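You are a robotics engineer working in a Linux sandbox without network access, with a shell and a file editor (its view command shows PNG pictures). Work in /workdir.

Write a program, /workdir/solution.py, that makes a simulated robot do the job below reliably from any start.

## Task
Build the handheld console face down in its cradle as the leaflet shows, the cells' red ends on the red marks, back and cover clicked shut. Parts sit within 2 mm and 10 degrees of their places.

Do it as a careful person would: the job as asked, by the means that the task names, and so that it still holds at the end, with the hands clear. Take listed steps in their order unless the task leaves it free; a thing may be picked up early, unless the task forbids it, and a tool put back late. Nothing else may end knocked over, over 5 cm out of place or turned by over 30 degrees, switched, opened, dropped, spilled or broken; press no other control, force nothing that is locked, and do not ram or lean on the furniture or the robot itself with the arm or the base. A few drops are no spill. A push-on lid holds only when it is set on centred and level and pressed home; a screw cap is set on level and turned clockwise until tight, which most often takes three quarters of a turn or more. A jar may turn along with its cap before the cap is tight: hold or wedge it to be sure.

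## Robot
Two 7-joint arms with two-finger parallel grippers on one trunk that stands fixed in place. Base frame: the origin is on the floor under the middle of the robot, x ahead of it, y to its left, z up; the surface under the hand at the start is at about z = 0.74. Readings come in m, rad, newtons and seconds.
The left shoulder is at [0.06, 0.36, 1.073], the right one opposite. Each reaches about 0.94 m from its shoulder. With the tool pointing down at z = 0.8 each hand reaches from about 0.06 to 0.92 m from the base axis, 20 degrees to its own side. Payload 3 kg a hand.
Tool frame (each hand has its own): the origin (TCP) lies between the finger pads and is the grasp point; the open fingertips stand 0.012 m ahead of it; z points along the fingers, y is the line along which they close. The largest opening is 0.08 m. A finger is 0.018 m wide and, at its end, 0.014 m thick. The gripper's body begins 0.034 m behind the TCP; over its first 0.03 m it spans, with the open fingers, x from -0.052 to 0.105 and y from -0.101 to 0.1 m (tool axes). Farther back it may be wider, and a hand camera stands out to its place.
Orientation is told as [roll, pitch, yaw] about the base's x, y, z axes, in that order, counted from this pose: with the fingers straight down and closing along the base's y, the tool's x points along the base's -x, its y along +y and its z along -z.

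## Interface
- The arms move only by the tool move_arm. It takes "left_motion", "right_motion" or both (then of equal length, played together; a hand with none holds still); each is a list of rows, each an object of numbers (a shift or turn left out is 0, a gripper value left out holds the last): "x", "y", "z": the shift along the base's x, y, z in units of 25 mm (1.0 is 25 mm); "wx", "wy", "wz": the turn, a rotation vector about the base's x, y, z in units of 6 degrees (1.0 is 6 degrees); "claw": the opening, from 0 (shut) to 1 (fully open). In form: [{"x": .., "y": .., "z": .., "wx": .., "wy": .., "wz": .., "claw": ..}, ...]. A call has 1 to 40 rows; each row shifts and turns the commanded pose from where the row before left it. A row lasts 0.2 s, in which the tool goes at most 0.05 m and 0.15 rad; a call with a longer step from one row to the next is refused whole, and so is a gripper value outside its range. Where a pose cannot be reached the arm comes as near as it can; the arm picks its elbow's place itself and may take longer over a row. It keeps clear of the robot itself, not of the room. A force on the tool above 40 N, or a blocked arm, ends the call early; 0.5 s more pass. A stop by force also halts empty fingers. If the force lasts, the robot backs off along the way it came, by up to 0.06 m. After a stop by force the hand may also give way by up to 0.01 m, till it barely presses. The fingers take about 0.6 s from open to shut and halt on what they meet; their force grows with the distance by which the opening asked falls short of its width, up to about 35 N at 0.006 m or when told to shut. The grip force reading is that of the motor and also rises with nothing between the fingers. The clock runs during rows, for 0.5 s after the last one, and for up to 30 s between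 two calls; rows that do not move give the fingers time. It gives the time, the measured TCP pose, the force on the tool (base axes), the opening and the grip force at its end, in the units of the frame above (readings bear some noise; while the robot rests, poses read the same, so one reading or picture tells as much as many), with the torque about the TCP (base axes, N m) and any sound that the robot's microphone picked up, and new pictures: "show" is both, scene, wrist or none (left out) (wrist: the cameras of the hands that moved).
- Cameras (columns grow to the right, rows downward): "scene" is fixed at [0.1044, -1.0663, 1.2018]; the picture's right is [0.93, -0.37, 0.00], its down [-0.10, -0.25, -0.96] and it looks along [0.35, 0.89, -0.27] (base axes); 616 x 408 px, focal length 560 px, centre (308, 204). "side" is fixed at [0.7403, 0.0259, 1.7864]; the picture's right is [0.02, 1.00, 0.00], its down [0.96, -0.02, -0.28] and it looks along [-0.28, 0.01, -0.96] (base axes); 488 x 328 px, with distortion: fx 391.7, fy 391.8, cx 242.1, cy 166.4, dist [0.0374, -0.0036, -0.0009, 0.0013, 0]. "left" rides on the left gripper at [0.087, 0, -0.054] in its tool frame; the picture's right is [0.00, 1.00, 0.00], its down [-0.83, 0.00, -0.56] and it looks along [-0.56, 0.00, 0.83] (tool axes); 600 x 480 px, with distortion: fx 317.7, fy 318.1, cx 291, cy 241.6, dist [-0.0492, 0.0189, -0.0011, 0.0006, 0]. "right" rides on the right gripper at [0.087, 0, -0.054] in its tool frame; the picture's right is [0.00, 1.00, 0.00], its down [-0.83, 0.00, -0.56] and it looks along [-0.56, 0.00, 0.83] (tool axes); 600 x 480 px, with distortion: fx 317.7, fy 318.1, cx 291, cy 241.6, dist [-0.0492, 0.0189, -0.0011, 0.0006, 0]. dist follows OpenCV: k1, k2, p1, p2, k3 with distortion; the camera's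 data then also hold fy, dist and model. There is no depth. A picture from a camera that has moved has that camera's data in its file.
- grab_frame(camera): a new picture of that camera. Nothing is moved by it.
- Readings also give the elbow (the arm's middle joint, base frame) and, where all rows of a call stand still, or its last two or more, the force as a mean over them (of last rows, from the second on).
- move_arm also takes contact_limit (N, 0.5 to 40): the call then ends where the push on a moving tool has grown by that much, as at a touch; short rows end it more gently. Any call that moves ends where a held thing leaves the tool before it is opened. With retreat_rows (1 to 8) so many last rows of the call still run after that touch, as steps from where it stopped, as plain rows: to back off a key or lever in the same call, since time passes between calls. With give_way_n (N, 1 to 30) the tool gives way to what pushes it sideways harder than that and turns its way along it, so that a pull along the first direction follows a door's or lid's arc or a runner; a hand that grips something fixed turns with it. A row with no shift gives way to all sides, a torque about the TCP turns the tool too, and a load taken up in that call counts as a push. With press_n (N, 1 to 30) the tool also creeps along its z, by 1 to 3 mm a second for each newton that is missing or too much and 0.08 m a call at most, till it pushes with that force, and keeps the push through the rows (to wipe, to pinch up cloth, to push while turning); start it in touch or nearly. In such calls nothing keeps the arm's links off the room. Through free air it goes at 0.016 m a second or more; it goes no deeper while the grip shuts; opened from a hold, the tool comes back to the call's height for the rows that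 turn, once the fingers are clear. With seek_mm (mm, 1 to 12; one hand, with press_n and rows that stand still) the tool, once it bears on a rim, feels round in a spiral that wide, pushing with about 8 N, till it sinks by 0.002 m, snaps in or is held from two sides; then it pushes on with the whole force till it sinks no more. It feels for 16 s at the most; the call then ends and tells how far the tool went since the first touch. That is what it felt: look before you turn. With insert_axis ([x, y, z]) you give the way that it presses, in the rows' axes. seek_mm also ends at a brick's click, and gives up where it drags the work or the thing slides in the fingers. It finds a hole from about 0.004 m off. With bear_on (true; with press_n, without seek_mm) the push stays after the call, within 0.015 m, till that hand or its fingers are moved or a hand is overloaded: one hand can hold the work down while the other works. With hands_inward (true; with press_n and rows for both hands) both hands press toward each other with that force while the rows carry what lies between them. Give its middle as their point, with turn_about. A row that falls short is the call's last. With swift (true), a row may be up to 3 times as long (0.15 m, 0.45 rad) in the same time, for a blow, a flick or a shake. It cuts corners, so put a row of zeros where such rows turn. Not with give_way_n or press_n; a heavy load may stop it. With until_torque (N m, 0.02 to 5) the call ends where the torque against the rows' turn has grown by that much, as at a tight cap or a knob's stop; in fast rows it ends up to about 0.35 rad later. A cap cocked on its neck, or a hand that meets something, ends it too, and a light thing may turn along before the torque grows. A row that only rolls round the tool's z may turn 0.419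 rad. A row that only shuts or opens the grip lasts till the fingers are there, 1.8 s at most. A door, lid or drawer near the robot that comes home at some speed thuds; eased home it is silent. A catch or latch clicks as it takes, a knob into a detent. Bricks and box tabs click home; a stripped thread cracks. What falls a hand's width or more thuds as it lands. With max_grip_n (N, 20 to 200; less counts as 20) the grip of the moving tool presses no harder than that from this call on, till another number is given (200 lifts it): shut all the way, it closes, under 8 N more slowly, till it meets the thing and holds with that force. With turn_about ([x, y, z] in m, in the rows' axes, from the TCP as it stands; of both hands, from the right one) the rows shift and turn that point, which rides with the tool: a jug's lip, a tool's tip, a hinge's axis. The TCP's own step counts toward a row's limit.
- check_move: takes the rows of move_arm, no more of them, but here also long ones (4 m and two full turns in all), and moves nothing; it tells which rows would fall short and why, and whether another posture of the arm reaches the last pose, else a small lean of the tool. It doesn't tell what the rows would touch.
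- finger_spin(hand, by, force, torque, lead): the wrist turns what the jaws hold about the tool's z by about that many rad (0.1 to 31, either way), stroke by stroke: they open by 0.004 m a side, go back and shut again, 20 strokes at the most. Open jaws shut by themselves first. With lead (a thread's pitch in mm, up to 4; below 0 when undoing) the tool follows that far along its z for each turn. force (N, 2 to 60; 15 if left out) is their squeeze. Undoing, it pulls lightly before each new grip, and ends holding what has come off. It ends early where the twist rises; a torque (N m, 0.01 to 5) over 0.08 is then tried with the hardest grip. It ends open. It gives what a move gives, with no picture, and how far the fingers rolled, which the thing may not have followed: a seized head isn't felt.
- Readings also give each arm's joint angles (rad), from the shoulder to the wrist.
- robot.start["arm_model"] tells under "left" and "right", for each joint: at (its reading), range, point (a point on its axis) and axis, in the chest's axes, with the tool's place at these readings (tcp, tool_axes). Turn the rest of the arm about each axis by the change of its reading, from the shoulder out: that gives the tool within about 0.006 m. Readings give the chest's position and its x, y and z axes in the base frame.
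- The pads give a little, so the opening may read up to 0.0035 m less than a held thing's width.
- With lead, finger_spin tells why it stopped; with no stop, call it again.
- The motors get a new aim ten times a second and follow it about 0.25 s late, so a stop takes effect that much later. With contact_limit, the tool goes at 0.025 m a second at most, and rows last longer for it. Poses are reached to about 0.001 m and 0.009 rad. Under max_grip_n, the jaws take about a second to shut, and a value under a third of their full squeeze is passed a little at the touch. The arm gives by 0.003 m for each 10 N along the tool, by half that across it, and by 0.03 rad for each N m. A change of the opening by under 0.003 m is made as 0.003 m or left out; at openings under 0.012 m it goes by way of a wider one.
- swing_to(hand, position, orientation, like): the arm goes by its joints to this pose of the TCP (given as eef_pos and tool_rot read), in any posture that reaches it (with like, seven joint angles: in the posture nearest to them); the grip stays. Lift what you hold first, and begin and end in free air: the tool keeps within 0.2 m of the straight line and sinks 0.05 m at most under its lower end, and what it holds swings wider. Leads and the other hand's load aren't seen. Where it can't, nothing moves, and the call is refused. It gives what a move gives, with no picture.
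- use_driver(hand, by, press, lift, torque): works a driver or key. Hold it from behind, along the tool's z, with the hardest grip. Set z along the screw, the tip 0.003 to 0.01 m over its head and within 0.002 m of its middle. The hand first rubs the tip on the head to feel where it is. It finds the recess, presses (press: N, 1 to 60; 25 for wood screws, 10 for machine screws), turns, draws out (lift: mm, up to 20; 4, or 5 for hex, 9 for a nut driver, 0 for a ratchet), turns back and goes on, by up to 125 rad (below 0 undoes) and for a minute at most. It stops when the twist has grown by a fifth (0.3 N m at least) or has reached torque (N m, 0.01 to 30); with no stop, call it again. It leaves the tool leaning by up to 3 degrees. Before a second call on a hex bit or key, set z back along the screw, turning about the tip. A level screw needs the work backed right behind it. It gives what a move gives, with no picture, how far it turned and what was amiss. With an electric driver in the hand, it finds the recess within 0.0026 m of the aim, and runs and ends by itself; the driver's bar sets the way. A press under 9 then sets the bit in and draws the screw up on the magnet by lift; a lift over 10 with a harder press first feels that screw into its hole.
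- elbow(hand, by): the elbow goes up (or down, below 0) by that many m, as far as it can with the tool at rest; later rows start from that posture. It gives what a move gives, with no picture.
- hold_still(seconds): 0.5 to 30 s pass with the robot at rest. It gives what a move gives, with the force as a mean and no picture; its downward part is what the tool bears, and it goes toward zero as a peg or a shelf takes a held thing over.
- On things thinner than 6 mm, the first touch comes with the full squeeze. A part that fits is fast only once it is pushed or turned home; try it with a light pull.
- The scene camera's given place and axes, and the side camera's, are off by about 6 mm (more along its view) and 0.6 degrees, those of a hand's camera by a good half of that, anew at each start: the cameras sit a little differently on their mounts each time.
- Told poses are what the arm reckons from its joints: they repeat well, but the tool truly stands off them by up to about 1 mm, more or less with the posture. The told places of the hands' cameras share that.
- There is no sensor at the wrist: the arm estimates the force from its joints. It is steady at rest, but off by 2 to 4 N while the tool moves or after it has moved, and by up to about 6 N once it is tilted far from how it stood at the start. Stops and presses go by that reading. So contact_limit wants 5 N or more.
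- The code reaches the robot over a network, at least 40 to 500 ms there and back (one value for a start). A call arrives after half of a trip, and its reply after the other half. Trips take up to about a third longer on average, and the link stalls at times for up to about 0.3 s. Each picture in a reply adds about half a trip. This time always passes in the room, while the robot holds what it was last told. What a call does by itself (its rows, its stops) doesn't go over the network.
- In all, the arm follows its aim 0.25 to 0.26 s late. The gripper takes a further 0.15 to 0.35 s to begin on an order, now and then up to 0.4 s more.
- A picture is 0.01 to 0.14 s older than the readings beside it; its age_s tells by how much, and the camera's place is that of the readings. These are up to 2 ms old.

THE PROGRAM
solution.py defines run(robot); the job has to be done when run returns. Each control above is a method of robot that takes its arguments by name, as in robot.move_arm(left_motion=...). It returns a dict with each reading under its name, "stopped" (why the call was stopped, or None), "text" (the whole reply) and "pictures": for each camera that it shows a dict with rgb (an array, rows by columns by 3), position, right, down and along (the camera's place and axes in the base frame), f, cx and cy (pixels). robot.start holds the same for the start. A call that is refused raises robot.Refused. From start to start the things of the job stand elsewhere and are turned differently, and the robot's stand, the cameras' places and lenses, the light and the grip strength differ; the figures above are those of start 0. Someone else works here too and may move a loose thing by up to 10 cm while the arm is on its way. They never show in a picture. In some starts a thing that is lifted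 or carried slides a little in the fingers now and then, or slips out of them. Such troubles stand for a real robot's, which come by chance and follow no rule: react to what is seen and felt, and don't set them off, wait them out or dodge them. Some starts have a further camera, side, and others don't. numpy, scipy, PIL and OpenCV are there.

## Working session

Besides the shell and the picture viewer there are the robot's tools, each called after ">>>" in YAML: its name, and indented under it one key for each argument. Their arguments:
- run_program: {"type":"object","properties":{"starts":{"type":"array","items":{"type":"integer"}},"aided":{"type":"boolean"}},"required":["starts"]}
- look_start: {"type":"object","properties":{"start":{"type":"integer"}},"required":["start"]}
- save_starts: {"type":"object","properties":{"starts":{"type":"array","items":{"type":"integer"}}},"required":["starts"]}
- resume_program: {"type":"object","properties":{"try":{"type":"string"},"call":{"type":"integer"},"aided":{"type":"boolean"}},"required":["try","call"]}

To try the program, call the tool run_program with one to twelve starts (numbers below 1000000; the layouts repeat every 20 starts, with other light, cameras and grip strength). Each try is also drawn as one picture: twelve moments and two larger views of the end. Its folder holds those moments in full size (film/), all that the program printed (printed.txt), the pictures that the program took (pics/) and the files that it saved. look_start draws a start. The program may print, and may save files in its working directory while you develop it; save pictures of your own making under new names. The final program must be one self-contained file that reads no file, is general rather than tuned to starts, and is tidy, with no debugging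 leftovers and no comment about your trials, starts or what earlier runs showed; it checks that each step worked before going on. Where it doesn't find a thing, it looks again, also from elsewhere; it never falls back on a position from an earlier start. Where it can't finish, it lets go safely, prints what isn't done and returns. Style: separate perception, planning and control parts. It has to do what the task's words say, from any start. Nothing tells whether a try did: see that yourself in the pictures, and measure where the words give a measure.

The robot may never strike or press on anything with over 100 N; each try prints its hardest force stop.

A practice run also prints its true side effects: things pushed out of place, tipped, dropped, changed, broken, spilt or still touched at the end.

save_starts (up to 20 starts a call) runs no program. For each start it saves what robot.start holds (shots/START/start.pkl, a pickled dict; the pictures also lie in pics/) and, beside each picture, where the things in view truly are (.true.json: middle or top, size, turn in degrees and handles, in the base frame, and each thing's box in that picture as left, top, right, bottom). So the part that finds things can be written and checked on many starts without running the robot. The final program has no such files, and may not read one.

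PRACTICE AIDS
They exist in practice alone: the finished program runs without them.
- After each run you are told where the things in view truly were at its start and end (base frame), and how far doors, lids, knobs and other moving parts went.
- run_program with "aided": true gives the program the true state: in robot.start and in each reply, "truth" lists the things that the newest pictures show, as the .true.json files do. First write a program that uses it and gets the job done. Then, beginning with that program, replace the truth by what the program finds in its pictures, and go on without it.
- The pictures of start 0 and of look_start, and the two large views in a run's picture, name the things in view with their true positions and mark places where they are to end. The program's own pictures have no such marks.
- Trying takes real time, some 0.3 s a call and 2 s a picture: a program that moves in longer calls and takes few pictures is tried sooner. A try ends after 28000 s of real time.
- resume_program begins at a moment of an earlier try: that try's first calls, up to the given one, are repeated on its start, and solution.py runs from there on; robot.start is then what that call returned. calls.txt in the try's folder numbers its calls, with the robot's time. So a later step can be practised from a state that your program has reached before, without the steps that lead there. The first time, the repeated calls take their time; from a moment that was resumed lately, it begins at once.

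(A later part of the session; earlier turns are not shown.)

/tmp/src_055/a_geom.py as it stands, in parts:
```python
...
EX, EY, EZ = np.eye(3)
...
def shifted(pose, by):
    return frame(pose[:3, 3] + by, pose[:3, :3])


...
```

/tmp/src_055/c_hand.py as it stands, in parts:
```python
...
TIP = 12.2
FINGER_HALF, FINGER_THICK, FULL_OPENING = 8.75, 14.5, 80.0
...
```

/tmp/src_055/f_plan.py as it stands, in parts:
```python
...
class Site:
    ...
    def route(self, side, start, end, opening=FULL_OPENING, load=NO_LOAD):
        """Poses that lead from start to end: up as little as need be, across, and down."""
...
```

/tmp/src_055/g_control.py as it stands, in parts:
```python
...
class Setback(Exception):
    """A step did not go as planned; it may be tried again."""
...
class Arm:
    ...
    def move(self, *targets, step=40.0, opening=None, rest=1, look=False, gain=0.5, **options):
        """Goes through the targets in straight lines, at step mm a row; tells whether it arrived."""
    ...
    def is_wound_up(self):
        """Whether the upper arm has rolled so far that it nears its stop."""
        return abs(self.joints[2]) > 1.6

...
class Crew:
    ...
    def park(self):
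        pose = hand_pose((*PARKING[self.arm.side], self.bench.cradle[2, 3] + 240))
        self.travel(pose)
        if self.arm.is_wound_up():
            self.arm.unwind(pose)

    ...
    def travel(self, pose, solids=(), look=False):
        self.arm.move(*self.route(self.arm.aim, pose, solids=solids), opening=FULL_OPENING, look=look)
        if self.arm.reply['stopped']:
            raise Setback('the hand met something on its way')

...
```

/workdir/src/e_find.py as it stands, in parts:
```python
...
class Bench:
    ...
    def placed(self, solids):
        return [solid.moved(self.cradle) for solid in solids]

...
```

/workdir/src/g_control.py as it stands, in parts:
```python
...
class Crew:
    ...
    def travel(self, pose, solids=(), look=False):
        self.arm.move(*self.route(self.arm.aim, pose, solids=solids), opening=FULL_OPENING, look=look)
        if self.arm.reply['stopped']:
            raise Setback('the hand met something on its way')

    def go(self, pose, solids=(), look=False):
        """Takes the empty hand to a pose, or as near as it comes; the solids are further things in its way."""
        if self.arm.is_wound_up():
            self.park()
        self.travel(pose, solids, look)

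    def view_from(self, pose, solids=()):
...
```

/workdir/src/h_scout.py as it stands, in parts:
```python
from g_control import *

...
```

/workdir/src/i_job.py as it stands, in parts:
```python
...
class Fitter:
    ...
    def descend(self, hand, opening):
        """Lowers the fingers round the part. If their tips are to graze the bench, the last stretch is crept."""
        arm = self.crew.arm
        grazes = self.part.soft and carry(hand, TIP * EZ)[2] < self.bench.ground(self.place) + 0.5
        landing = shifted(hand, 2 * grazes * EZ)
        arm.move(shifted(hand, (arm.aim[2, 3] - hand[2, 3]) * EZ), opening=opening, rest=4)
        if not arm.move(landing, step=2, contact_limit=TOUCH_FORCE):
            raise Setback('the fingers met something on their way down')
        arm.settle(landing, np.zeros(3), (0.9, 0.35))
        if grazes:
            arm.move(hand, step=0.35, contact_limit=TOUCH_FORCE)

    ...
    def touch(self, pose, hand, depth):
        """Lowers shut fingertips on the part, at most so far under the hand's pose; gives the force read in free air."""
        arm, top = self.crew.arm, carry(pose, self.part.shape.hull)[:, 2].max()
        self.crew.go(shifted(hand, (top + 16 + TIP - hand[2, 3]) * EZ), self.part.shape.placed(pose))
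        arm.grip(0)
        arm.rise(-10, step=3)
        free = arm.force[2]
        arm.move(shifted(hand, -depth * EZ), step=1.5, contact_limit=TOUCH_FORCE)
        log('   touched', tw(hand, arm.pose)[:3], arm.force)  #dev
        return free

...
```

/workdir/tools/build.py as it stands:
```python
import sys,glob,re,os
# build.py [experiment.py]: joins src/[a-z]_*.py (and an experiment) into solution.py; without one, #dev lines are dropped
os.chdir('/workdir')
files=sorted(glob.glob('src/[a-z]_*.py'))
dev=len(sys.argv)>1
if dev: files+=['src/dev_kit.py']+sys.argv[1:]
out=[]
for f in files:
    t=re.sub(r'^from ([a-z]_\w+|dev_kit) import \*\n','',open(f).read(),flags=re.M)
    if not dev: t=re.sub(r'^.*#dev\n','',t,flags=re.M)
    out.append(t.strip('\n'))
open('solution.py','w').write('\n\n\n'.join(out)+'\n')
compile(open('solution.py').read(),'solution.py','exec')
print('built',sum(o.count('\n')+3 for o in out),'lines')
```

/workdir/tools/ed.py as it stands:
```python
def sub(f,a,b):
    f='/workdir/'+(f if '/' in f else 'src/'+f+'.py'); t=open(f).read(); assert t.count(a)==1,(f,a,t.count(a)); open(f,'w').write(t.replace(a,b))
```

```bash
cd /workdir/tools && cat > /tmp/e.py <<'E'
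from ed import sub
sub('g_control','''        self.arm.move(*self.route(self.arm.aim, pose, solids=solids), opening=FULL_OPENING, look=look)
        if self.arm.reply['stopped']:
            raise Setback('the hand met something on its way')

    def go(self, pose, solids=(), look=False):
        """Takes the empty hand to a pose, or as near as it comes; the solids are further things in its way."""
        if self.arm.is_wound_up():
            self.park()
        self.travel(pose, solids, look)
''','''        arrived = self.arm.move(*self.route(self.arm.aim, pose, solids=solids), opening=FULL_OPENING, look=look)
        if self.arm.reply['stopped']:
            raise Setback('the hand met something on its way')
        return arrived

    def go(self, pose, solids=(), look=False):
        """Takes the empty hand to a pose, clear of these further solids too; tells whether it got all the way."""
        if self.arm.is_wound_up():
            self.park()
        return self.travel(pose, solids, look)
''')
sub('i_job','''        arm.move(shifted(hand, (arm.aim[2, 3] - hand[2, 3]) * EZ), opening=opening, rest=4)
''','''        if not arm.move(shifted(hand, (arm.aim[2, 3] - hand[2, 3]) * EZ), opening=opening, rest=4):
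            raise Setback('the hand did not get over the part')
''')
sub('i_job','''        self.crew.go(shifted(hand, (top + 16 + TIP - hand[2, 3]) * EZ), self.part.shape.placed(pose))
''','''        if not self.crew.go(shifted(hand, (top + 16 + TIP - hand[2, 3]) * EZ), self.part.shape.placed(pose)):
            raise Setback('the hand did not get over the part')
''')
E
PYTHONPATH=. python3 /tmp/e.py; cat ../src/f_plan.py
```

```text
from e_find import *

# ======================================================================
# Planning: reach, room, routes, viewpoints and grasps.
# ======================================================================

SHOULDER = dict(left=np.array([60.0, 360, 1073]), right=np.array([60.0, -360, 1073]))
PARKING = dict(left=(400.0, 504.0), right=(400.0, -504.0))
MIDDLE_SWING = dict(left=-45.0, right=45.0)
NO_LOAD = np.empty((0, 3))


def bearing(side, hand):
    """The yaw at which the wrist would be in the middle of its range."""
    x, y, _ = hand[:3, 3] - SHOULDER[side]
    return np.degrees(np.arctan2(y, x)) + MIDDLE_SWING[side]


def swing(side, hand):
    """How far the wrist is turned from the middle of its range."""
    return wrap(yaw_of(hand @ DOWN) - bearing(side, hand))


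def wrist_of(hand):
    return carry(hand, (0, 0, -207))


def slack(side, hand):
    """The length of arm that is left over with the hand at this pose."""
    wrist = wrist_of(hand) - SHOULDER[side]
    along = wrist @ hand[:3, 2]
    return 708 - np.hypot(np.linalg.norm(wrist - along * hand[:3, 2]) - 88, along)


def berth(side, hand):
    """How far the hand and its wrist keep from the other arm where that is parked."""
    x, y = next(place for other, place in PARKING.items() if other != side)
    return min(np.hypot(max(0, point[0] - x), point[1] - y) for point in (hand[:3, 3], wrist_of(hand)))


def in_reach(side, hand):
    return slack(side, hand) > 0 and abs(swing(side, hand)) < 150 and berth(side, hand) > 260


def poses_between(side, start, end, step=40.0):
    """Poses on the straight way from start to end, turning the way round that the wrist allows."""
    yaws = [bearing(side, pose) + swing(side, pose) for pose in (start, end)]
    leans = [twist_between(np.eye(4), pose @ DOWN @ turn(EZ, -yaw)) for pose, yaw in zip((start, end), yaws)]
    change = leans[1] - leans[0]
    count = int(max(np.linalg.norm(change[:3]) / step,
                    (abs(yaws[1] - yaws[0]) + np.degrees(np.linalg.norm(change[3:]))) / (0.2 * step))) + 1
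    return [nudged(np.eye(4), leans[0] + t * change) @ turn(EZ, yaws[0] + t * (yaws[1] - yaws[0])) @ DOWN
            for t in np.arange(1, count + 1) / count]


class Relief:
    """The height of whatever stands highest at each place of a square, with the solids grown by a margin."""

    def __init__(self, solids, middle, half, cell, margin, headroom):
        self.corner, self.cell = np.array(middle[:2]) - half, cell
        self.heights = np.zeros((int(2 * half / cell) + 1,) * 2)
        for solid in solids:
            extent = abs(solid.pose[:2, :3]) @ (solid.half + margin)
            low, high = (np.clip(self.index(solid.pose[:2, 3] + s * extent) + (s > 0), 0, len(self.heights)) for s in SIDES)
            if (high > low).all():
                places = np.stack(np.mgrid[low[0]:high[0], low[1]:high[1], 0:1], -1)[:, :, 0] * cell + (*self.corner, 0)
                enter, leave = solid.pierce(places, EZ, margin)
                patch = self.heights[low[0]:high[0], low[1]:high[1]]
                np.maximum(patch, np.where(enter < leave, leave - margin + headroom, 0), out=patch)

    def index(self, places):
        return np.rint((places - self.corner) / self.cell).astype(int)

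    def room(self, points):
        """By how much the points could sink together before one meets something."""
        i, j = np.clip(self.index(points[:, :2]), 0, len(self.heights) - 1).T
        return (points[:, 2] - self.heights[i, j]).min()


@lru_cache(maxsize=None)
def hand_skin(inner, outer):
    """Points on the fingertips, and on the rest of the hand."""
    return (np.concatenate([s.skin(2) for s in fingertips(inner, outer)]),
            np.concatenate([s.skin(7) for s in shanks(outer)] + [s.skin(14) for s in PALM[:-2]]
                           + [s.skin(40) for s in PALM[-2:]]))


class Site:
    """The things on the bench, coarse all over and fine round one place, for trying the hand in."""

    def __init__(self, solids, middle=(0, 0), margin=1.0):
        self.solids, self.middle, self.margin = solids, middle, margin
        self.coarse = Relief(solids, (600, 0), 750, 3, 8, 2.5)

    @cached_property
    def fine(self):
        return Relief(self.solids, self.middle, 100, 0.5, self.margin, 0.6)

    def room(self, hand, inner, outer):
        """By how much the hand could sink while its fingers go from one opening to the other."""
        tips, rest = hand_skin(inner, outer)
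        return min(self.fine.room(carry(hand, tips)), self.coarse.room(carry(hand, rest)))

    def headroom(self, hand, opening=FULL_OPENING, load=NO_LOAD):
        """By how much the travelling hand, with the points of its load, clears everything."""
        tips, rest = hand_skin(opening, opening)
        return self.coarse.room(carry(hand, np.concatenate([tips[::5], rest, load])))

    def route(self, side, start, end, opening=FULL_OPENING, load=NO_LOAD):
        """Poses that lead from start to end: up as little as need be, across, and down."""
        detours = [[], [hand_pose((min(start[0, 3], end[0, 3]) - 120, (start[1, 3] + end[1, 3]) / 2, 0))]]
        low, high = sorted((start[2, 3], end[2, 3]))
        for rise, detour in sorted(product(range(0, 300, 10), detours), key=lambda o: o[0] + 60 * len(o[1])):
            heights = [max(pose[2, 3], low + rise) for pose in (start, end)]
            heights[1:1] = [max(heights)] * len(detour)
            stops = [shifted(pose, (z - pose[2, 3]) * EZ) for pose, z in zip([start, *detour, end], heights)]
            way = (pose for a, b in zip(stops, stops[1:]) for pose in [a] + poses_between(side, a, b, 20))
            if all(self.headroom(pose, opening, load) > 6 for pose in way):
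                break
        return stops + [end]

    def in_sight(self, target, eye):
        return not any(s.hides(target, eye) for s in self.solids if s.distance(target) > 8)


def looking(target, distance, yaw, pitch):
    """The hand's pose that has the target in the middle of its camera's picture."""
    hand = hand_pose((0, 0, 0), yaw, pitch)
    return shifted(hand, target - carry(hand @ LENS, (0, 0, distance)))


def viewpoints(side, site, hand, target, distance, count, spread=0.0):
    """Hand poses that show the target: first from above, then from sides as unlike as little turning allows."""
    options, chosen = [], []
    for yaw, pitch in product(range(0, 360, 20), (34, 22, 8, -8, -22)):
        for farther in (0, 25, 60):
            pose = looking(target, distance + farther, yaw, pitch)
            if in_reach(side, pose) and site.headroom(pose) > 5 and site.in_sight(target, carry(pose, LENS[:3, 3])):
                cramp = max(0, 350 - np.linalg.norm((wrist_of(pose) - SHOULDER[side])[:2]))
                options.append((pose, 0.4 * farther + 30 * (pitch < -10) + 0.2 * cramp))
                break

    def axis(pose):
        return (pose @ LENS)[:3, 2]

    def unlike(pose):
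        return min(np.degrees(np.arccos(min(1.0, axis(pose) @ axis(c)))) + spread * gap_between(pose, c)[1] for c in chosen)

    def worth(pose, fault):
        effort = abs(swing(side, pose) - swing(side, (chosen or [hand])[-1]))
        if not chosen:
            return -np.degrees(np.arccos(min(1.0, -axis(pose)[2]))) - 0.08 * effort - fault
        return unlike(pose) - 0.12 * effort - fault

    while options and len(chosen) < count:
        chosen.append(max(options, key=lambda option: worth(*option))[0])
        options = [(pose, fault) for pose, fault in options if unlike(pose) > 11]
    return chosen


Transfer = namedtuple('Transfer', 'seats side hold grasp opening goal drop')
SEATING_PITCHES = (0, -5, 5, -10, 10, -15, 15, -22, 22, -30, 30)


def released(hold):
    """The opening that lets go of a part."""
    return max(hold.width + 3.6, 13.0)


def release_room(site, hand, hold):
    """By how much the hand could sink while it lets go; the fingers may overshoot their opening."""
    return site.room(hand, hold.width, released(hold) + 4) - 0.5


def grasp_at(hold, angle, pitch, spot, slide=0.0):
    """The hand's pose in the part's axes, at the least bite on a spot of the faces, which slides across the pad."""
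    back = np.array([np.sin(np.radians(pitch)), np.cos(np.radians(pitch))]) + 1e-9
    border = min((hold.half * np.sign(back) - spot) / back)
    return (hold.base @ turn(EZ, angle) @ hand_pose((spot[0], 0, spot[1]), 0, pitch)
            @ frame((slide, 0, hold.bite - border - TIP)))


def set_on(part, pose, place):
    """The pose shifted so that the part stands just over the place."""
    return shifted(pose, place - np.r_[carry(pose, part.middle)[:2], carry(pose, part.skin)[:, 2].min() - 0.4])


def toppled(heights):
    """For each stage of a full roll, the stage at which a thing comes to rest if its middle is so high at each."""
    stages = np.arange(len(heights))
    beside = (stages + np.array([[0], [-1], [1]])) % len(stages)
    rests = beside[heights[beside].argmin(0), stages]
    for _ in range(6):
        rests = rests[rests]
    return rests


def strain(side, hand):
    """A cost that grows as the arm nears the end of its reach or its wrist's range."""
    return max(0, 30 - slack(side, hand)) / 30 + max(0, abs(swing(side, hand)) - 120) / 30


class Planner:
    """Plans how a part gets from where it lies into its seat, or to a better place to be taken from.

    It keeps the fingers a margin from the fixed things and the boxes. It shuns the hand's poses that have failed,
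    and the tilts at which the part has been set down before.
    """

    def __init__(self, bench, part, pose, side, boxes, margin, failed, tilts):
        self.bench, self.part, self.pose, self.side, self.failed, self.tilts = bench, part, pose, side, failed, tilts
        self.solids = bench.fixed() + boxes
        self.around = Site(self.solids, pose[:3, 3], margin)
        self.with_part = Site(part.shape.placed(pose), pose[:3, 3])
        self.seat = bench.shell @ part.seat

    @cached_property
    def seat_grasps(self):
        """(cost, side, hold, grasp, room) of the grasps with which the part can be let go over its seat."""
        site, found = Site(self.bench.fixed(), self.seat[:3, 3]), []
        for hold in (hold for hold in self.part.holds[:2] if hold.from_above):
            for angle, pitch, slide in product(hold.angles, SEATING_PITCHES, hold.slides):
                grasp = grasp_at(hold, angle, pitch, (slide, 0))
                sides = [side for side in SHOULDER if in_reach(side, self.seat @ grasp)]
                if sides:
                    room = release_room(site, self.seat @ grasp, hold)
                    cost = max(0, -room) + 0.22 * abs(pitch) + 0.03 * abs(slide) - 0.2 * np.clip(room, 0, hold.extra)
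                    found += [(cost + strain(side, self.seat @ grasp), side, hold, grasp, room) for side in sides]
        return sorted(found, key=lambda f: f[0])

    def take(self, pose, hold, grasp, spare):
        """The grasp, made deeper by up to the spare length, and the opening to approach with; or None."""
        def room(deeper, opening):
            hand = pose @ grasp @ frame(deeper * EZ)
            skin = carry(inverse(hand) @ pose, self.part.skin)
            if any(tip.distance(skin).min() < 0.4 for tip in fingertips(hold.width + 2, opening)):
                return -np.inf
            return min(self.around.room(hand, hold.width, opening), self.with_part.room(hand, opening, opening))

        if any(np.less(gap_between(pose @ grasp, hand), (5, 14)).all() for hand in self.failed):
            return None
        for opening in (min(FULL_OPENING, hold.width + 9), hold.width + 4):
            if room(0, opening) >= -hold.graze:
                deeper = np.clip(min(spare, room(0, opening)), 0, hold.extra)
                return grasp @ frame(deeper * EZ * (room(deeper, opening) > -0.01)), opening
        return None

    def transfers(self, places, leeway, lean):
        """The ways to go on with the part, the best first. If it leans by more than so much, it is set upright first."""
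        if tilt_of(self.pose) < lean:
            yield from islice(self.seatings(leeway), 6)
        for place in places():
            yield from islice(self.restagings(place), 3)
        if tilt_of(self.pose) < 30:
            yield from islice(self.seatings(15), 12)

    def seatings(self, leeway):
        """Transfers straight into the seat that cost at most the leeway more than the best grasp, the best first."""
        options = []
        for cost, side, hold, grasp, room in self.seat_grasps:
            if cost < self.seat_grasps[0][0] + leeway and len(options) < 1500:
                for way in self.part.ways:
                    hand = self.pose @ way @ grasp
                    if hand[2, 2] < -0.8 and in_reach(side, hand):
                        effort = 0.003 * abs(swing(side, hand) - swing(side, self.seat @ grasp)) + 0.3 * (side != self.side)
                        options.append((cost + effort + strain(side, hand) + 0.03 * tilt_of(hand @ DOWN), side, hold, grasp, room, way))
        for _, side, hold, grasp, room, way in sorted(options, key=lambda o: o[0]):
            taken = self.take(self.pose @ way, hold, grasp, room)
            if taken:
                yield Transfer(True, side, hold, way @ taken[0], taken[1], self.part.seat @ inverse(way), max(0, -room))

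    def release_costs(self, up, floor):
        """What it costs to let go of the part at each stage of a full roll, given which way is up and its lowest point.

        It should come to rest as upright as can be. One that leans much is not trusted to right itself,
        and one that falls far onto its side may topple on.
        """
        lies = np.degrees(np.arccos(np.clip((up @ self.part.ways[:, :3, 2].T).max(1), -1, 1)))
        heights = (up @ self.part.middle - floor) / self.part.shape.radius
        rests = toppled(heights)
        ends = np.maximum(lies[rests], lies * (lies > 65))
        falls = np.minimum(heights - heights[rests], 0.15) * (ends > 30)
        repeats = (lies > 3) * sum(abs(lies - tilt) < 4 for tilt in self.tilts)
        return 0.07 * (lies + ends) + 5 * heights + 20 * falls + repeats

    def restagings(self, place):
        """Transfers that leave the part at the place as nearly upright as can be, the best first."""
        site, options, puts = Site(self.solids, place), [], np.arange(-180, 180, 3)
        ups = np.array([hand_pose((0, 0, 0), 0, put)[2, :3] for put in puts])
        tips, rest = hand_skin(0, 0)
        depths = np.maximum((-tips @ ups.T).max(0) - 2, (-rest @ ups.T).max(0) + 2.5)
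        depths[(puts < -54) | (puts > 60)] = np.inf
        for hold, (angle, pitch) in ((h, way) for h in self.part.holds for way in product(h.angles, range(-180, 180, 6))):
            axes = hold.base @ hand_pose((0, 0, 0), angle, pitch)
            lean, roll = tilt_of(self.pose @ axes @ DOWN), abs(self.pose[2] @ axes[:, 1])
            if lean < 56 and roll < 0.6:
                up = ups @ axes[:3, :3].T
                floor = (up @ self.part.shape.hull.T).min(1)
                costs = self.release_costs(up, floor) + 0.02 * (lean + abs(puts)) + 4 * roll
                order = np.argsort(costs)
                for spot, slide in product(hold.spots, (0, -3, 3, -6, 6)):
                    grasp = grasp_at(hold, angle, pitch, spot, slide)
                    extra = 0.06 * abs(slide) + 1.7 * abs(spot).sum() / self.part.shape.radius
                    clear = order[(up @ grasp[:3, 3] - floor > depths)[order]]
                    options += [(costs[k] + extra, puts[k], hold, grasp) for k in clear[:4]]
        for _, put, hold, grasp in sorted(options, key=lambda o: o[0]):
            sides = [side for side in sorted(SHOULDER, key=lambda s: s != self.side) if in_reach(side, self.pose @ grasp)]
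            if sides and self.take(self.pose, hold, grasp, 0):
                for side in sorted(sides, key=lambda s: strain(s, self.pose @ grasp)):
                    transfer = self.set_down(site, side, hold, grasp, put, place)
                    if transfer:
                        yield transfer

    def rescues(self, place):
        """Transfers that take the part by whatever the fingers can reach of it, and set it down as it is at the place."""
        options, middle = [], carry(self.pose, self.part.middle)
        for hold in self.part.nips:
            for angle, pitch in product(hold.angles, range(-180, 180, 12)):
                axes = self.pose @ hold.base @ hand_pose((0, 0, 0), angle, pitch)
                lean, roll = tilt_of(axes @ DOWN), abs(axes[2, 1])
                for spot, slide in product(hold.spots, (0, -4, 4, -7, 7)) if lean < 46 and roll < 0.6 else ():
                    grasp = grasp_at(hold, angle, pitch, spot, slide)
                    lever = np.linalg.norm((carry(self.pose @ hold.base @ turn(EZ, angle), (spot[0], 0, spot[1])) - middle)[:2])
                    options.append((0.02 * lean + 2 * roll + 0.1 * abs(slide) + 0.05 * lever + 2 / (1 + hold.width), hold, grasp))
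        goal = set_on(self.part, self.pose, place)
        for _, hold, grasp in sorted(options, key=lambda o: o[0]):
            sides = [side for side in SHOULDER if in_reach(side, self.pose @ grasp) and in_reach(side, goal @ grasp)]
            taken = sides and self.take(self.pose, hold, grasp, hold.extra)
            if taken:
                side = min(sides, key=lambda s: strain(s, self.pose @ grasp) + 0.3 * (s != self.side))
                yield Transfer(False, side, hold, *taken, inverse(self.bench.shell) @ goal, 0)

    def set_down(self, site, side, hold, grasp, pitch, place):
        """The transfer that ends with the hand at this pitch and the part on the place, turned as for its seat; or None."""
        def goal_at(yaw):
            return set_on(self.part, hand_pose((0, 0, 0), yaw, pitch) @ inverse(grasp), place)

        def awkwardness(goal):
            turned = min(abs(wrap(yaw_of(goal @ way) - yaw_of(self.seat))) for way in self.part.ways[:4])
            return strain(side, goal @ grasp) + 0.003 * (turned + abs(swing(side, goal @ grasp) - swing(side, self.pose @ grasp)))

        for goal in sorted((g for g in map(goal_at, range(0, 360, 15)) if in_reach(side, g @ grasp)), key=awkwardness):
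            room = site.room(goal @ grasp, hold.width, released(hold))
            if room > -1.0 - hold.graze and site.fine.room(carry(goal, self.part.skin)) > -1:
                deeper, opening = self.take(self.pose, hold, grasp, room)
                return Transfer(False, side, hold, deeper, opening, inverse(self.bench.shell) @ goal, max(0, -room))
        return None


def is_obstructed(bench, part, transfer):
    """Whether a loose thing is in the way of the part or the hand where the transfer ends."""
    goal, hold = bench.shell @ transfer.goal, transfer.hold
    site = Site(bench.boxes, goal[:3, 3])
    return not transfer.seats and min(site.fine.room(carry(goal, part.skin)),
                                      site.room(goal @ transfer.grasp, hold.width, released(hold))) < -1


def pressing(bench, part, sides):
    """The side and pose of a shut hand on the middle of the seated part that has room to sink, and that room."""
    seat = bench.shell @ part.seat
    site, top = Site(bench.fixed(), seat[:3, 3], 1.5), carry(seat, (part.crown + TIP) * EZ)
    hands = [hand_pose(top, yaw_of(seat) + yaw) for yaw in range(0, 360, 180 if part.lodges else 15)]

    def cost(side, hand, room):
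        return strain(side, hand) + 0.002 * abs(swing(side, hand)) + 0.3 * (side != sides[0]) - min(2, room)

    return min(((side, hand, site.room(hand, 0, 0)) for side in sides for hand in hands), key=lambda option: cost(*option))


def open_ways(bench, part, pose):
    """Level shifts of the part that nothing blocks, those first that leave most room round it."""
    points, cell = carry(pose, part.skin), 0.5
    ground = Relief(bench.fixed() + bench.boxes, pose[:3, 3], part.shape.radius + 70, cell, 0, 0)
    gaps = cell * cv2.distanceTransform(np.uint8(ground.heights < points[:, 2].max() - 4), cv2.DIST_L2, 5)
    least, options = min(0, ground.room(points)) - 1.5, []
    for direction in turns(16)[:, :3, 0]:
        for length in range(4, 33, 2):
            moved = points + length * direction
            options.append((np.minimum(gaps[tuple(ground.index(moved[:, :2]).T)], 25).mean() - 0.05 * length, length * direction))
            if ground.room(moved) < least:
                break
    return [shift for _, shift in sorted(options, key=lambda option: -option[0])]


def draggings(bench, part, pose, shifts):
    """(side, pose, shift) for a shut hand on the top of the part that has room for one of the shifts."""
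    points = carry(pose, part.skin)
    top = points[points[:, 2] > points[:, 2].max() - 0.5].mean(0)
    site, options = Site(bench.fixed() + bench.boxes, top), []
    touches = [(0, 0), (0, -6), (0, 6), (25, -FINGER_HALF), (-25, FINGER_HALF)]
    for side, yaw, (pitch, x), y in product(SHOULDER, range(0, 360, 15), touches, (0, -6, 6, -11, 11)):
        hand = hand_pose(top, yaw, pitch) @ frame((-x, -y, -TIP))
        if in_reach(side, hand) and site.room(hand, 0, 0) > 1:
            options.append((strain(side, hand) + 0.002 * abs(swing(side, hand)) + 0.1 * (abs(x) + abs(y)), side, hand))
    for shift, (_, side, hand) in product(shifts, sorted(options, key=lambda option: option[0])):
        way = [shifted(hand, share * shift) for share in (1, 0.66, 0.33)]
        if all(in_reach(side, stop) and site.room(stop, 0, 0) > 1 for stop in way):
            yield side, hand, shift


def free_places(bench, sides, near, radius=0.0):
    """Places on the board that the arms reach well, those with room to spare for this radius and near a point first."""
    solids = bench.boxes + bench.console_screens() + bench.placed([bench.leaflet])
    places = carry(bench.cradle, [(x, y, BOARD) for x in range(-150, 80, 10) for y in range(-300, 301, 10)])
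    room = np.min([solid.distance(places + 3 * EZ) for solid in solids], 0)
    far = np.max([np.linalg.norm((places - SHOULDER[side])[:, :2], axis=1) for side in sides], 0)
    way = sum(np.linalg.norm(places - point, axis=1) for point in (bench.cradle[:3, 3], near))
    worth = np.minimum(room, max(70, radius + 15)) - np.maximum(far - 700, 0) - 0.02 * way
    chosen = []
    for place in places[np.argsort(-worth)[:400]]:
        if all(np.linalg.norm(place - other) > 45 for other in chosen):
            chosen.append(place)
    return chosen[:4]
```

```bash
cd /workdir && grep -H "noboxes\|tight" runs/05[348]_*/log.txt | cut -c1-190; for r in 054_start141 054_start161 054_start162 058_start181 058_start202 058_start182; do echo $r; awk '/LOUDSPEAKER/{f=1} /SCREEN/{f=0} f' runs/$r/log.txt | grep "plan\|seen" | cut -c1-150 | head -4; done
```

```text
runs/053_start141/log.txt: 568.0   plan restage right w 18 open 22 lean 18>36 yaw 27>120 drop 0.0 tcp [  2.1  -0.3 -11.3] noboxes tight
runs/053_start155/log.txt: 550.5   plan rescue right w 9.0 open 18.0 lean 18>18 yaw -51>-51 drop 0.0 tcp [16.  -6.6  5.5]  tight
runs/053_start161/log.txt: 589.8   plan restage right w 18 open 22 lean 12>36 yaw 35>-45 drop 0.0 tcp [ -1.7   3.  -11. ]  tight
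runs/054_start108/log.txt: 697.5   plan rescue right w 1.3 open 10.3 lean 13>13 yaw -41>-41 drop 0.0 tcp [-14.6  21.6   9.3]  tight
runs/054_start129/log.txt: 374.4   plan restage right w 9 open 18 lean 36>18 yaw -3>90 drop 0.0 tcp [ 0.   4.4 18.6]  tight
runs/054_start129/log.txt: 909.6   plan rescue left w 48.8 open 52.8 lean 0>0 yaw -180>-180 drop 0.0 tcp [ 0.  -0.6 22.1]  tight
runs/054_start141/log.txt: 614.5   plan rescue right w 18.0 open 22.0 lean 24>24 yaw 26>26 drop 0.0 tcp [ -2.2   0.  -10.6] noboxes tight
runs/054_start155/log.txt: 452.0   plan rescue right w 9.0 open 13.0 lean 17>17 yaw -52>-52 drop 0.0 tcp [16.  -6.6  5.5]  tight
runs/054_start161/log.txt: 644.0   plan rescue right w 18.0 open 22.0 lean 12>12 yaw 30>30 drop 0.0 tcp [ -0.4   1.4 -10.9]  tight
runs/054_start162/log.txt: 649.8   plan restage right w 13.8 open 22.8 lean 18>18 yaw -2>0 drop 0.0 tcp [ 2.3  3.  17.3] noboxes tight
runs/054_start88/log.txt: 647.0   plan rescue right w 1.3 open 10.3 lean 15>15 yaw 139>139 drop 0.0 tcp [-15.4  21.5   9.3]  tight
runs/058_start181/log.txt: 619.3   plan restage right w 18 open 22 lean 18>48 yaw 13>120 drop 0.0 tcp [-2.9  0.8 -7.8] noboxes tight
runs/058_start182/log.txt: 599.9   plan restage right w 13.8 open 22.8 lean 24>24 yaw -5>-30 drop 0.0 tcp [-0.4 -0.4 19. ]  tight
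runs/058_start188/log.txt: 690.8   plan rescue right w 1.3 open 10.3 lean 8>8 yaw 139>139 drop 0.0 tcp [-14.   21.6   9.3]  tight
runs/058_start201/log.txt: 668.4   plan restage right w 18 open 22 lean 24>42 yaw 7>-45 drop 0.5 tcp [-2.4 -4.1 -9.1] noboxes tight
runs/058_start202/log.txt: 560.1   plan restage right w 13.8 open 22.8 lean 18>18 yaw 38>45 drop 0.0 tcp [-2.7 -2.7 17.3] noboxes tight
054_start141
 614.5   seen right [ 140.1 -300.9  -12.5] tilt 180 doubt 0.17 sup 0.57 worth 2.95 n3 TRUE [ 0.   0.7 -0.1] tilt 180
 614.5   plan rescue right w 18.0 open 22.0 lean 24>24 yaw 26>26 drop 0.0 tcp [ -2.2   0.  -10.6] noboxes tight
 685.9   seen right [-121.   -60.     1.8] tilt 180 doubt 0.13 sup 0.62 worth 3.70 n3 TRUE [-1.1  0.8 -0.1] tilt 180
 691.8   plan restage left w 18 open 27 lean 18>48 yaw -89>-135 drop 0.0 tcp [ 0.   3.  -7.8]  
054_start161
 644.0   seen right [ 142.1 -300.1  -12.6] tilt 180 doubt 0.21 sup 0.48 worth 1.88 n3 TRUE [-0.2 -0.2  0.2] tilt 180
 644.0   plan rescue right w 18.0 open 22.0 lean 12>12 yaw 30>30 drop 0.0 tcp [ -0.4   1.4 -10.9]  tight
 711.4   seen right [-120.6  -59.3    1.8] tilt 180 doubt 0.13 sup 0.60 worth 3.50 n3 TRUE [-0.1  0.4 -0.2] tilt 180
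 717.6   plan restage left w 18 open 27 lean 18>48 yaw -79>-135 drop 0.0 tcp [ 3.   0.  -7.8]  
054_start162
 649.8   seen right [ 120.9 -235.2   -5.7] tilt 0 doubt 0.51 sup 0.54 worth 3.74 n3 TRUE [-0.2  1.1 -0.3] tilt 0
 649.8   plan restage right w 13.8 open 22.8 lean 18>18 yaw -2>0 drop 0.0 tcp [ 2.3  3.  17.3] noboxes tight
 716.8   seen right [-102.3 -118.2   -5.8] tilt 0 doubt 0.12 sup 0.54 worth 4.44 n3 TRUE [-0.7  0.7 -0.5] tilt 0
 722.9   plan SEAT left w 13.8 open 22.8 lean 0>0 yaw -98>-75 drop 5.7 tcp [ 0.   0.  17.8]  
058_start181
 619.3   seen right [ 142.9 -300.1  -13. ] tilt 180 doubt 0.14 sup 0.62 worth 3.08 n3 TRUE [0.1 0.2 0.8] tilt 180
 619.3   plan restage right w 18 open 22 lean 18>48 yaw 13>120 drop 0.0 tcp [-2.9  0.8 -7.8] noboxes tight
 695.7   seen right [-120.6  -57.1    3.9] tilt 115 doubt 0.24 sup 0.47 worth 1.52 n3 TRUE [-0.5 -0.   0. ] tilt 113
 695.7   plan restage right w 18 open 27 lean 32>45 yaw 116>120 drop 0.4 tcp [8.7 6.7 2.7]  
058_start202
 560.1   seen right [ 124.8 -233.5   -5.7] tilt 0 doubt 0.63 sup 0.56 worth 4.11 n3 TRUE [ 0.4 -0.1 -0.6] tilt 0
 560.1   plan restage right w 13.8 open 22.8 lean 18>18 yaw 38>45 drop 0.0 tcp [-2.7 -2.7 17.3] noboxes tight
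 626.9   seen right [ -98.8 -122.    -6. ] tilt 0 doubt 0.11 sup 0.60 worth 5.08 n3 TRUE [ 0.4  0.4 -0.6] tilt 0
 632.8   plan SEAT left w 13.8 open 22.8 lean 0>0 yaw -125>-106 drop 5.7 tcp [ 0.   0.  17.8]  
058_start182
 599.9   seen right [ 120.4 -235.9   -6.2] tilt 0 doubt 0.57 sup 0.62 worth 4.50 n3 TRUE [-0.1 -0.  -0.6] tilt 0
 599.9   plan restage right w 13.8 open 22.8 lean 24>24 yaw -5>-30 drop 0.0 tcp [-0.4 -0.4 19. ]  tight
 658.7   seen right [-101.3 -119.3   -6. ] tilt 0 doubt 0.11 sup 0.63 worth 5.50 n3 TRUE [-0.7  0.6 -0.5] tilt 0
 664.7   plan SEAT left w 13.8 open 22.8 lean 0>0 yaw -145>-127 drop 5.7 tcp [ 0.   0.  17.8]  
```

```bash
cd /workdir && for r in 054_start162 058_start202 058_start182; do echo $r; awk '/LOUDSPEAKER/{f=1} /TEAL/{f=0} f' runs/$r/log.txt | cut -c1-150 | grep -v "settle\|shell" | head -26; done
```

```text
054_start162
 621.2 LOUDSPEAKER
 649.8   seen right [ 120.9 -235.2   -5.7] tilt 0 doubt 0.51 sup 0.54 worth 3.74 n3 TRUE [-0.2  1.1 -0.3] tilt 0
 649.8   plan restage right w 13.8 open 22.8 lean 18>18 yaw -2>0 drop 0.0 tcp [ 2.3  3.  17.3] noboxes tight
 688.3    refined [ 0.97  0.46  0.01 -0.   -0.    0.  ] 0.57
 695.9    gripped 12.2 of 13.8 17.6
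 697.5    lifted [ 0.    0.06 -0.51  0.13 -0.13 -0.04] 0.54 12.2
 703.3    down [-0.38  0.58  0.18 -0.13  0.05  0.  ] [-1.  -0.8  1.3] entry 0.5 drop 0.0
 716.8   seen right [-102.3 -118.2   -5.8] tilt 0 doubt 0.12 sup 0.54 worth 4.44 n3 TRUE [-0.7  0.7 -0.5] tilt 0
 722.9   plan SEAT left w 13.8 open 22.8 lean 0>0 yaw -98>-75 drop 5.7 tcp [ 0.   0.  17.8]  
 733.6    refined [ 0.06 -0.29  0.01 -0.   -0.   -0.  ] 0.54
 741.9    gripped 12.0 of 13.8 19.2
 743.5    lifted [-0.01  0.09 -0.73  0.03  0.37 -0.  ] 0.77 12.0
 746.6    hover [ 0.   -0.11 -0.02  0.21 -0.15 -0.  ] 0.61 12.0
 757.2    hover [-0.08 -0.11 -0.04  0.26 -0.41 -0.  ] 0.55 12.0
 757.2    down [ 0.2   0.17  6.67  0.13  0.11 -0.  ] [-1.1  0.8 -0.3] entry 6.7 drop 6.7
 768.1   CHECK [-0.14  0.04  0.14] [-0.6 -0.2 -0.4] 0.62 col 1.00 TRUE [-1.   1.4 -0.4] tilt 0
 768.1 SCREEN
 784.5   seen left [  69.3 -189.8    1.1] tilt 0 doubt 0.17 sup 0.63 worth 6.09 n3 TRUE [-0.4  1.   0.1] tilt 0
 791.0   plan restage right w 62 open 71 lean 6>6 yaw -0>-0 drop 0.0 tcp [-1.1  0.  13.3]  
 801.9    refined [-0.06  0.21  0.01  0.   -0.01 -0.25] 0.52
 807.8    gripped 61.0 of 62.0 18.5
 809.4    lifted [ 0.01 -0.    0.39  0.06 -0.25  0.14] 0.44 61.0
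 814.4    down [ 0.26 -0.31  0.24  0.24 -0.04 -0.01] [-1.6  0.3  0. ] entry 0.5 drop 0.3
 827.1   seen right [-102.1 -119.    -6. ] tilt 0 doubt 0.11 sup 0.59 worth 6.15 n3 TRUE [-0.8  0.6  0.2] tilt 0
 832.5   plan SEAT left w 62 open 71 lean 0>0 yaw -0>0 drop 3.1 tcp [-4.5  0.  15.1]  
 842.9    refined [ 0.51 -0.22  0.01 -0.   -0.    0.19] 0.38
058_start202
 532.1 LOUDSPEAKER
 560.1   seen right [ 124.8 -233.5   -5.7] tilt 0 doubt 0.63 sup 0.56 worth 4.11 n3 TRUE [ 0.4 -0.1 -0.6] tilt 0
 560.1   plan restage right w 13.8 open 22.8 lean 18>18 yaw 38>45 drop 0.0 tcp [-2.7 -2.7 17.3] noboxes tight
 599.1    refined [ 0.48  0.62  0.    0.   -0.    0.  ] 0.61
 606.9    gripped 12.0 of 13.8 18.3
 608.5    lifted [ 0.    0.1  -0.46  0.1   0.01 -0.03] 0.55 12.0
 613.9    down [ 0.19 -0.32 -0.06  0.07 -0.06 -0.04] [-1.6  1.1  2.4] entry 0.5 drop 0.0
 626.9   seen right [ -98.8 -122.    -6. ] tilt 0 doubt 0.11 sup 0.60 worth 5.08 n3 TRUE [ 0.4  0.4 -0.6] tilt 0
 632.8   plan SEAT left w 13.8 open 22.8 lean 0>0 yaw -125>-106 drop 5.7 tcp [ 0.   0.  17.8]  
 643.2    refined [ 0.   -0.03  0.01  0.   -0.    0.  ] 0.41
 648.9    gripped 12.5 of 13.8 17.1
 650.5    lifted [ 0.01 -0.12 -0.34 -0.1  -0.    0.  ] 0.79 12.5
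 653.6    hover [-0.    0.03 -0.08  0.13 -0.48  0.  ] 0.66 12.5
 659.1    hover [-0.09  0.04 -0.04 -0.01 -0.56  0.  ] 0.62 12.5
 659.1    down [ 0.11 -0.19  6.37 -0.04  0.16 -0.12] [ 0.  -0.3 -0.1] entry 6.3 drop 6.3
 669.3   CHECK [0.1  0.32 0.06] [-2.8 -0.   0.5] 0.57 col 0.95 TRUE [ 0.3  0.7 -0.7] tilt 0
 669.3 SCREEN
 685.2   seen left [  72.4 -188.8    1.2] tilt 0 doubt 0.17 sup 0.65 worth 6.20 n3 TRUE [ 0.3 -0.4 -0.1] tilt 0
 691.7   plan restage right w 62 open 71 lean 6>6 yaw -0>0 drop 0.0 tcp [-1.1  0.  13.3]  
 702.2    refined [ 0.34  0.21  0.02 -0.   -0.    0.1 ] 0.58
 706.6    gripped 61.0 of 62.0 17.4
 707.9      >> stopped in row 5 (right hand): the held thing left the tool; the commanded pose is now the measured one
 707.9   SETBACK the part slipped out of the fingers
 720.6   seen right [  72.3 -188.7    1.4] tilt 0 doubt 0.16 sup 0.70 worth 6.92 n3 TRUE [ 0.3 -0.5 -0.3] tilt 0
 720.6   plan restage right w 62 open 71 lean 6>6 yaw -0>0 drop 0.0 tcp [-1.1  0.  13.3]  
 731.9    refined [-0.32  0.16  0.02 -0.   -0.   -0.  ] 0.64
058_start182
 571.5 LOUDSPEAKER
 599.9   seen right [ 120.4 -235.9   -6.2] tilt 0 doubt 0.57 sup 0.62 worth 4.50 n3 TRUE [-0.1 -0.  -0.6] tilt 0
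 599.9   plan restage right w 13.8 open 22.8 lean 24>24 yaw -5>-30 drop 0.0 tcp [-0.4 -0.4 19. ]  tight
 632.2    refined [ 0.97 -0.12  0.01  0.    0.    0.  ] 0.59
 638.2    gripped 12.2 of 13.8 17.4
 639.9    lifted [ 0.01  0.08 -0.48  0.02 -0.14 -0.01] 0.50 12.2
 645.7    down [ 0.64  0.12  0.34 -0.04  0.18  0.16] [-0.8  0.4 -0.1] entry 0.5 drop 0.0
 658.7   seen right [-101.3 -119.3   -6. ] tilt 0 doubt 0.11 sup 0.63 worth 5.50 n3 TRUE [-0.7  0.6 -0.5] tilt 0
 664.7   plan SEAT left w 13.8 open 22.8 lean 0>0 yaw -145>-127 drop 5.7 tcp [ 0.   0.  17.8]  
 675.4    refined [-0.45 -0.38  0.02  0.   -0.   -0.  ] 0.57
 680.5    gripped 12.2 of 13.8 19.0
 682.1    lifted [ 0.   -0.06 -1.39  0.16  0.19 -0.  ] 0.77 12.2
 685.2    hover [-0.05  0.08 -0.02 -0.22 -0.32 -0.  ] 0.62 12.2
 692.3    hover [-0.13  0.05 -0.03 -0.16 -0.65 -0.  ] 0.64 12.2
 692.3    down [-0.09  0.22  6.84 -0.04  0.14  0.25] [-0.2 -0.1 -0.5] entry 7.0 drop 7.0
 703.6   CHECK [-0.18  0.06  0.34] [-1.2 -1.4 -1.3] 0.57 col 0.99 TRUE [-0.5  1.1 -0.2] tilt 0
 703.6 SCREEN
 718.6   seen left [  69.  -190.6    0.6] tilt 0 doubt 0.17 sup 0.65 worth 6.28 n3 TRUE [-0.4  0.2 -0.1] tilt 0
 725.1   plan restage right w 62 open 71 lean 6>6 yaw 0>-0 drop 0.0 tcp [-1.1  0.  13.3]  
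 736.0    refined [ 0.2   0.55  0.03  0.   -0.01 -0.4 ] 0.59
 740.7    gripped 61.2 of 62.0 17.5
 742.3    lifted [-0.02 -0.02 -1.58 -0.75  0.24 -0.03] 0.58 61.2
 747.4    down [-0.13 -0.37  2.64 -0.17  0.05 -0.05] [ 0.1 -0.4 -0.7] entry 2.5 drop 2.5
 760.3   seen right [-100.7 -119.7   -5.3] tilt 0 doubt 0.08 sup 0.66 worth 6.69 n3 TRUE [-0.2  0.2 -0.6] tilt 0
 765.8   plan SEAT left w 62 open 71 lean 0>0 yaw -0>0 drop 3.1 tcp [-4.5  0.  15.1]  
 776.2    refined [-0.02 -0.07  0.    0.   -0.01  0.36] 0.46
```

```bash
cd /workdir && python3 tools/build.py && cp solution.py /tmp/solution_059.py && rm -rf /tmp/src_059 && cp -r src /tmp/src_059 && python3 -m py_compile solution.py && grep -n "#dev\|log(\|keep(\|DEV\|pickle\|open(\|truth" solution.py | head; awk 'length>135' solution.py | wc -l; head -40 solution.py; diff /tmp/solution_055.py solution.py | grep -c '^[<>]'
```

```text
built 2220 lines
444:# The rays on which materials lie in log(R/G), log(B/G), with the board's mat as the origin.
534:        a, b = (np.clip(np.rint(np.log(image[..., k] / image[..., 1]) * 100 + 250), 0, 500).astype(int) for k in (0, 2))
899:            ratios, cut = np.log(np.sort(sides) / np.sort(part.size)[1:]), near_blind[outline[:, 1], outline[:, 0]]
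956:    return (weights * np.log(1 + (misses / (0.04 * part.shape.radius + 0.4)) ** 2)).mean(-1)
1
from collections import namedtuple
from copy import copy
from functools import cached_property, lru_cache
from itertools import islice, product

import cv2
import numpy as np
from scipy.spatial import ConvexHull
from scipy.spatial.transform import Rotation

# ======================================================================
# Geometry. Lengths are in mm, angles in degrees, poses are 4 x 4 matrices.
# ======================================================================

EX, EY, EZ = np.eye(3)


def unit(v):
    return v / np.linalg.norm(v, axis=-1, keepdims=True)


def frame(position=(0, 0, 0), axes=np.eye(3)):
    pose = np.eye(4)
    pose[:3, :3], pose[:3, 3] = axes, position
    return pose


def turn(axis, degrees):
    return frame(axes=Rotation.from_rotvec(np.radians(degrees) * np.asarray(axis, float)).as_matrix())


def level(x, y, z, yaw=0.0):
    return frame((x, y, z)) @ turn(EZ, yaw)


def inverse(pose):
    return frame(-pose[:3, :3].T @ pose[:3, 3], pose[:3, :3].T)


def carry(pose, points):
33
```

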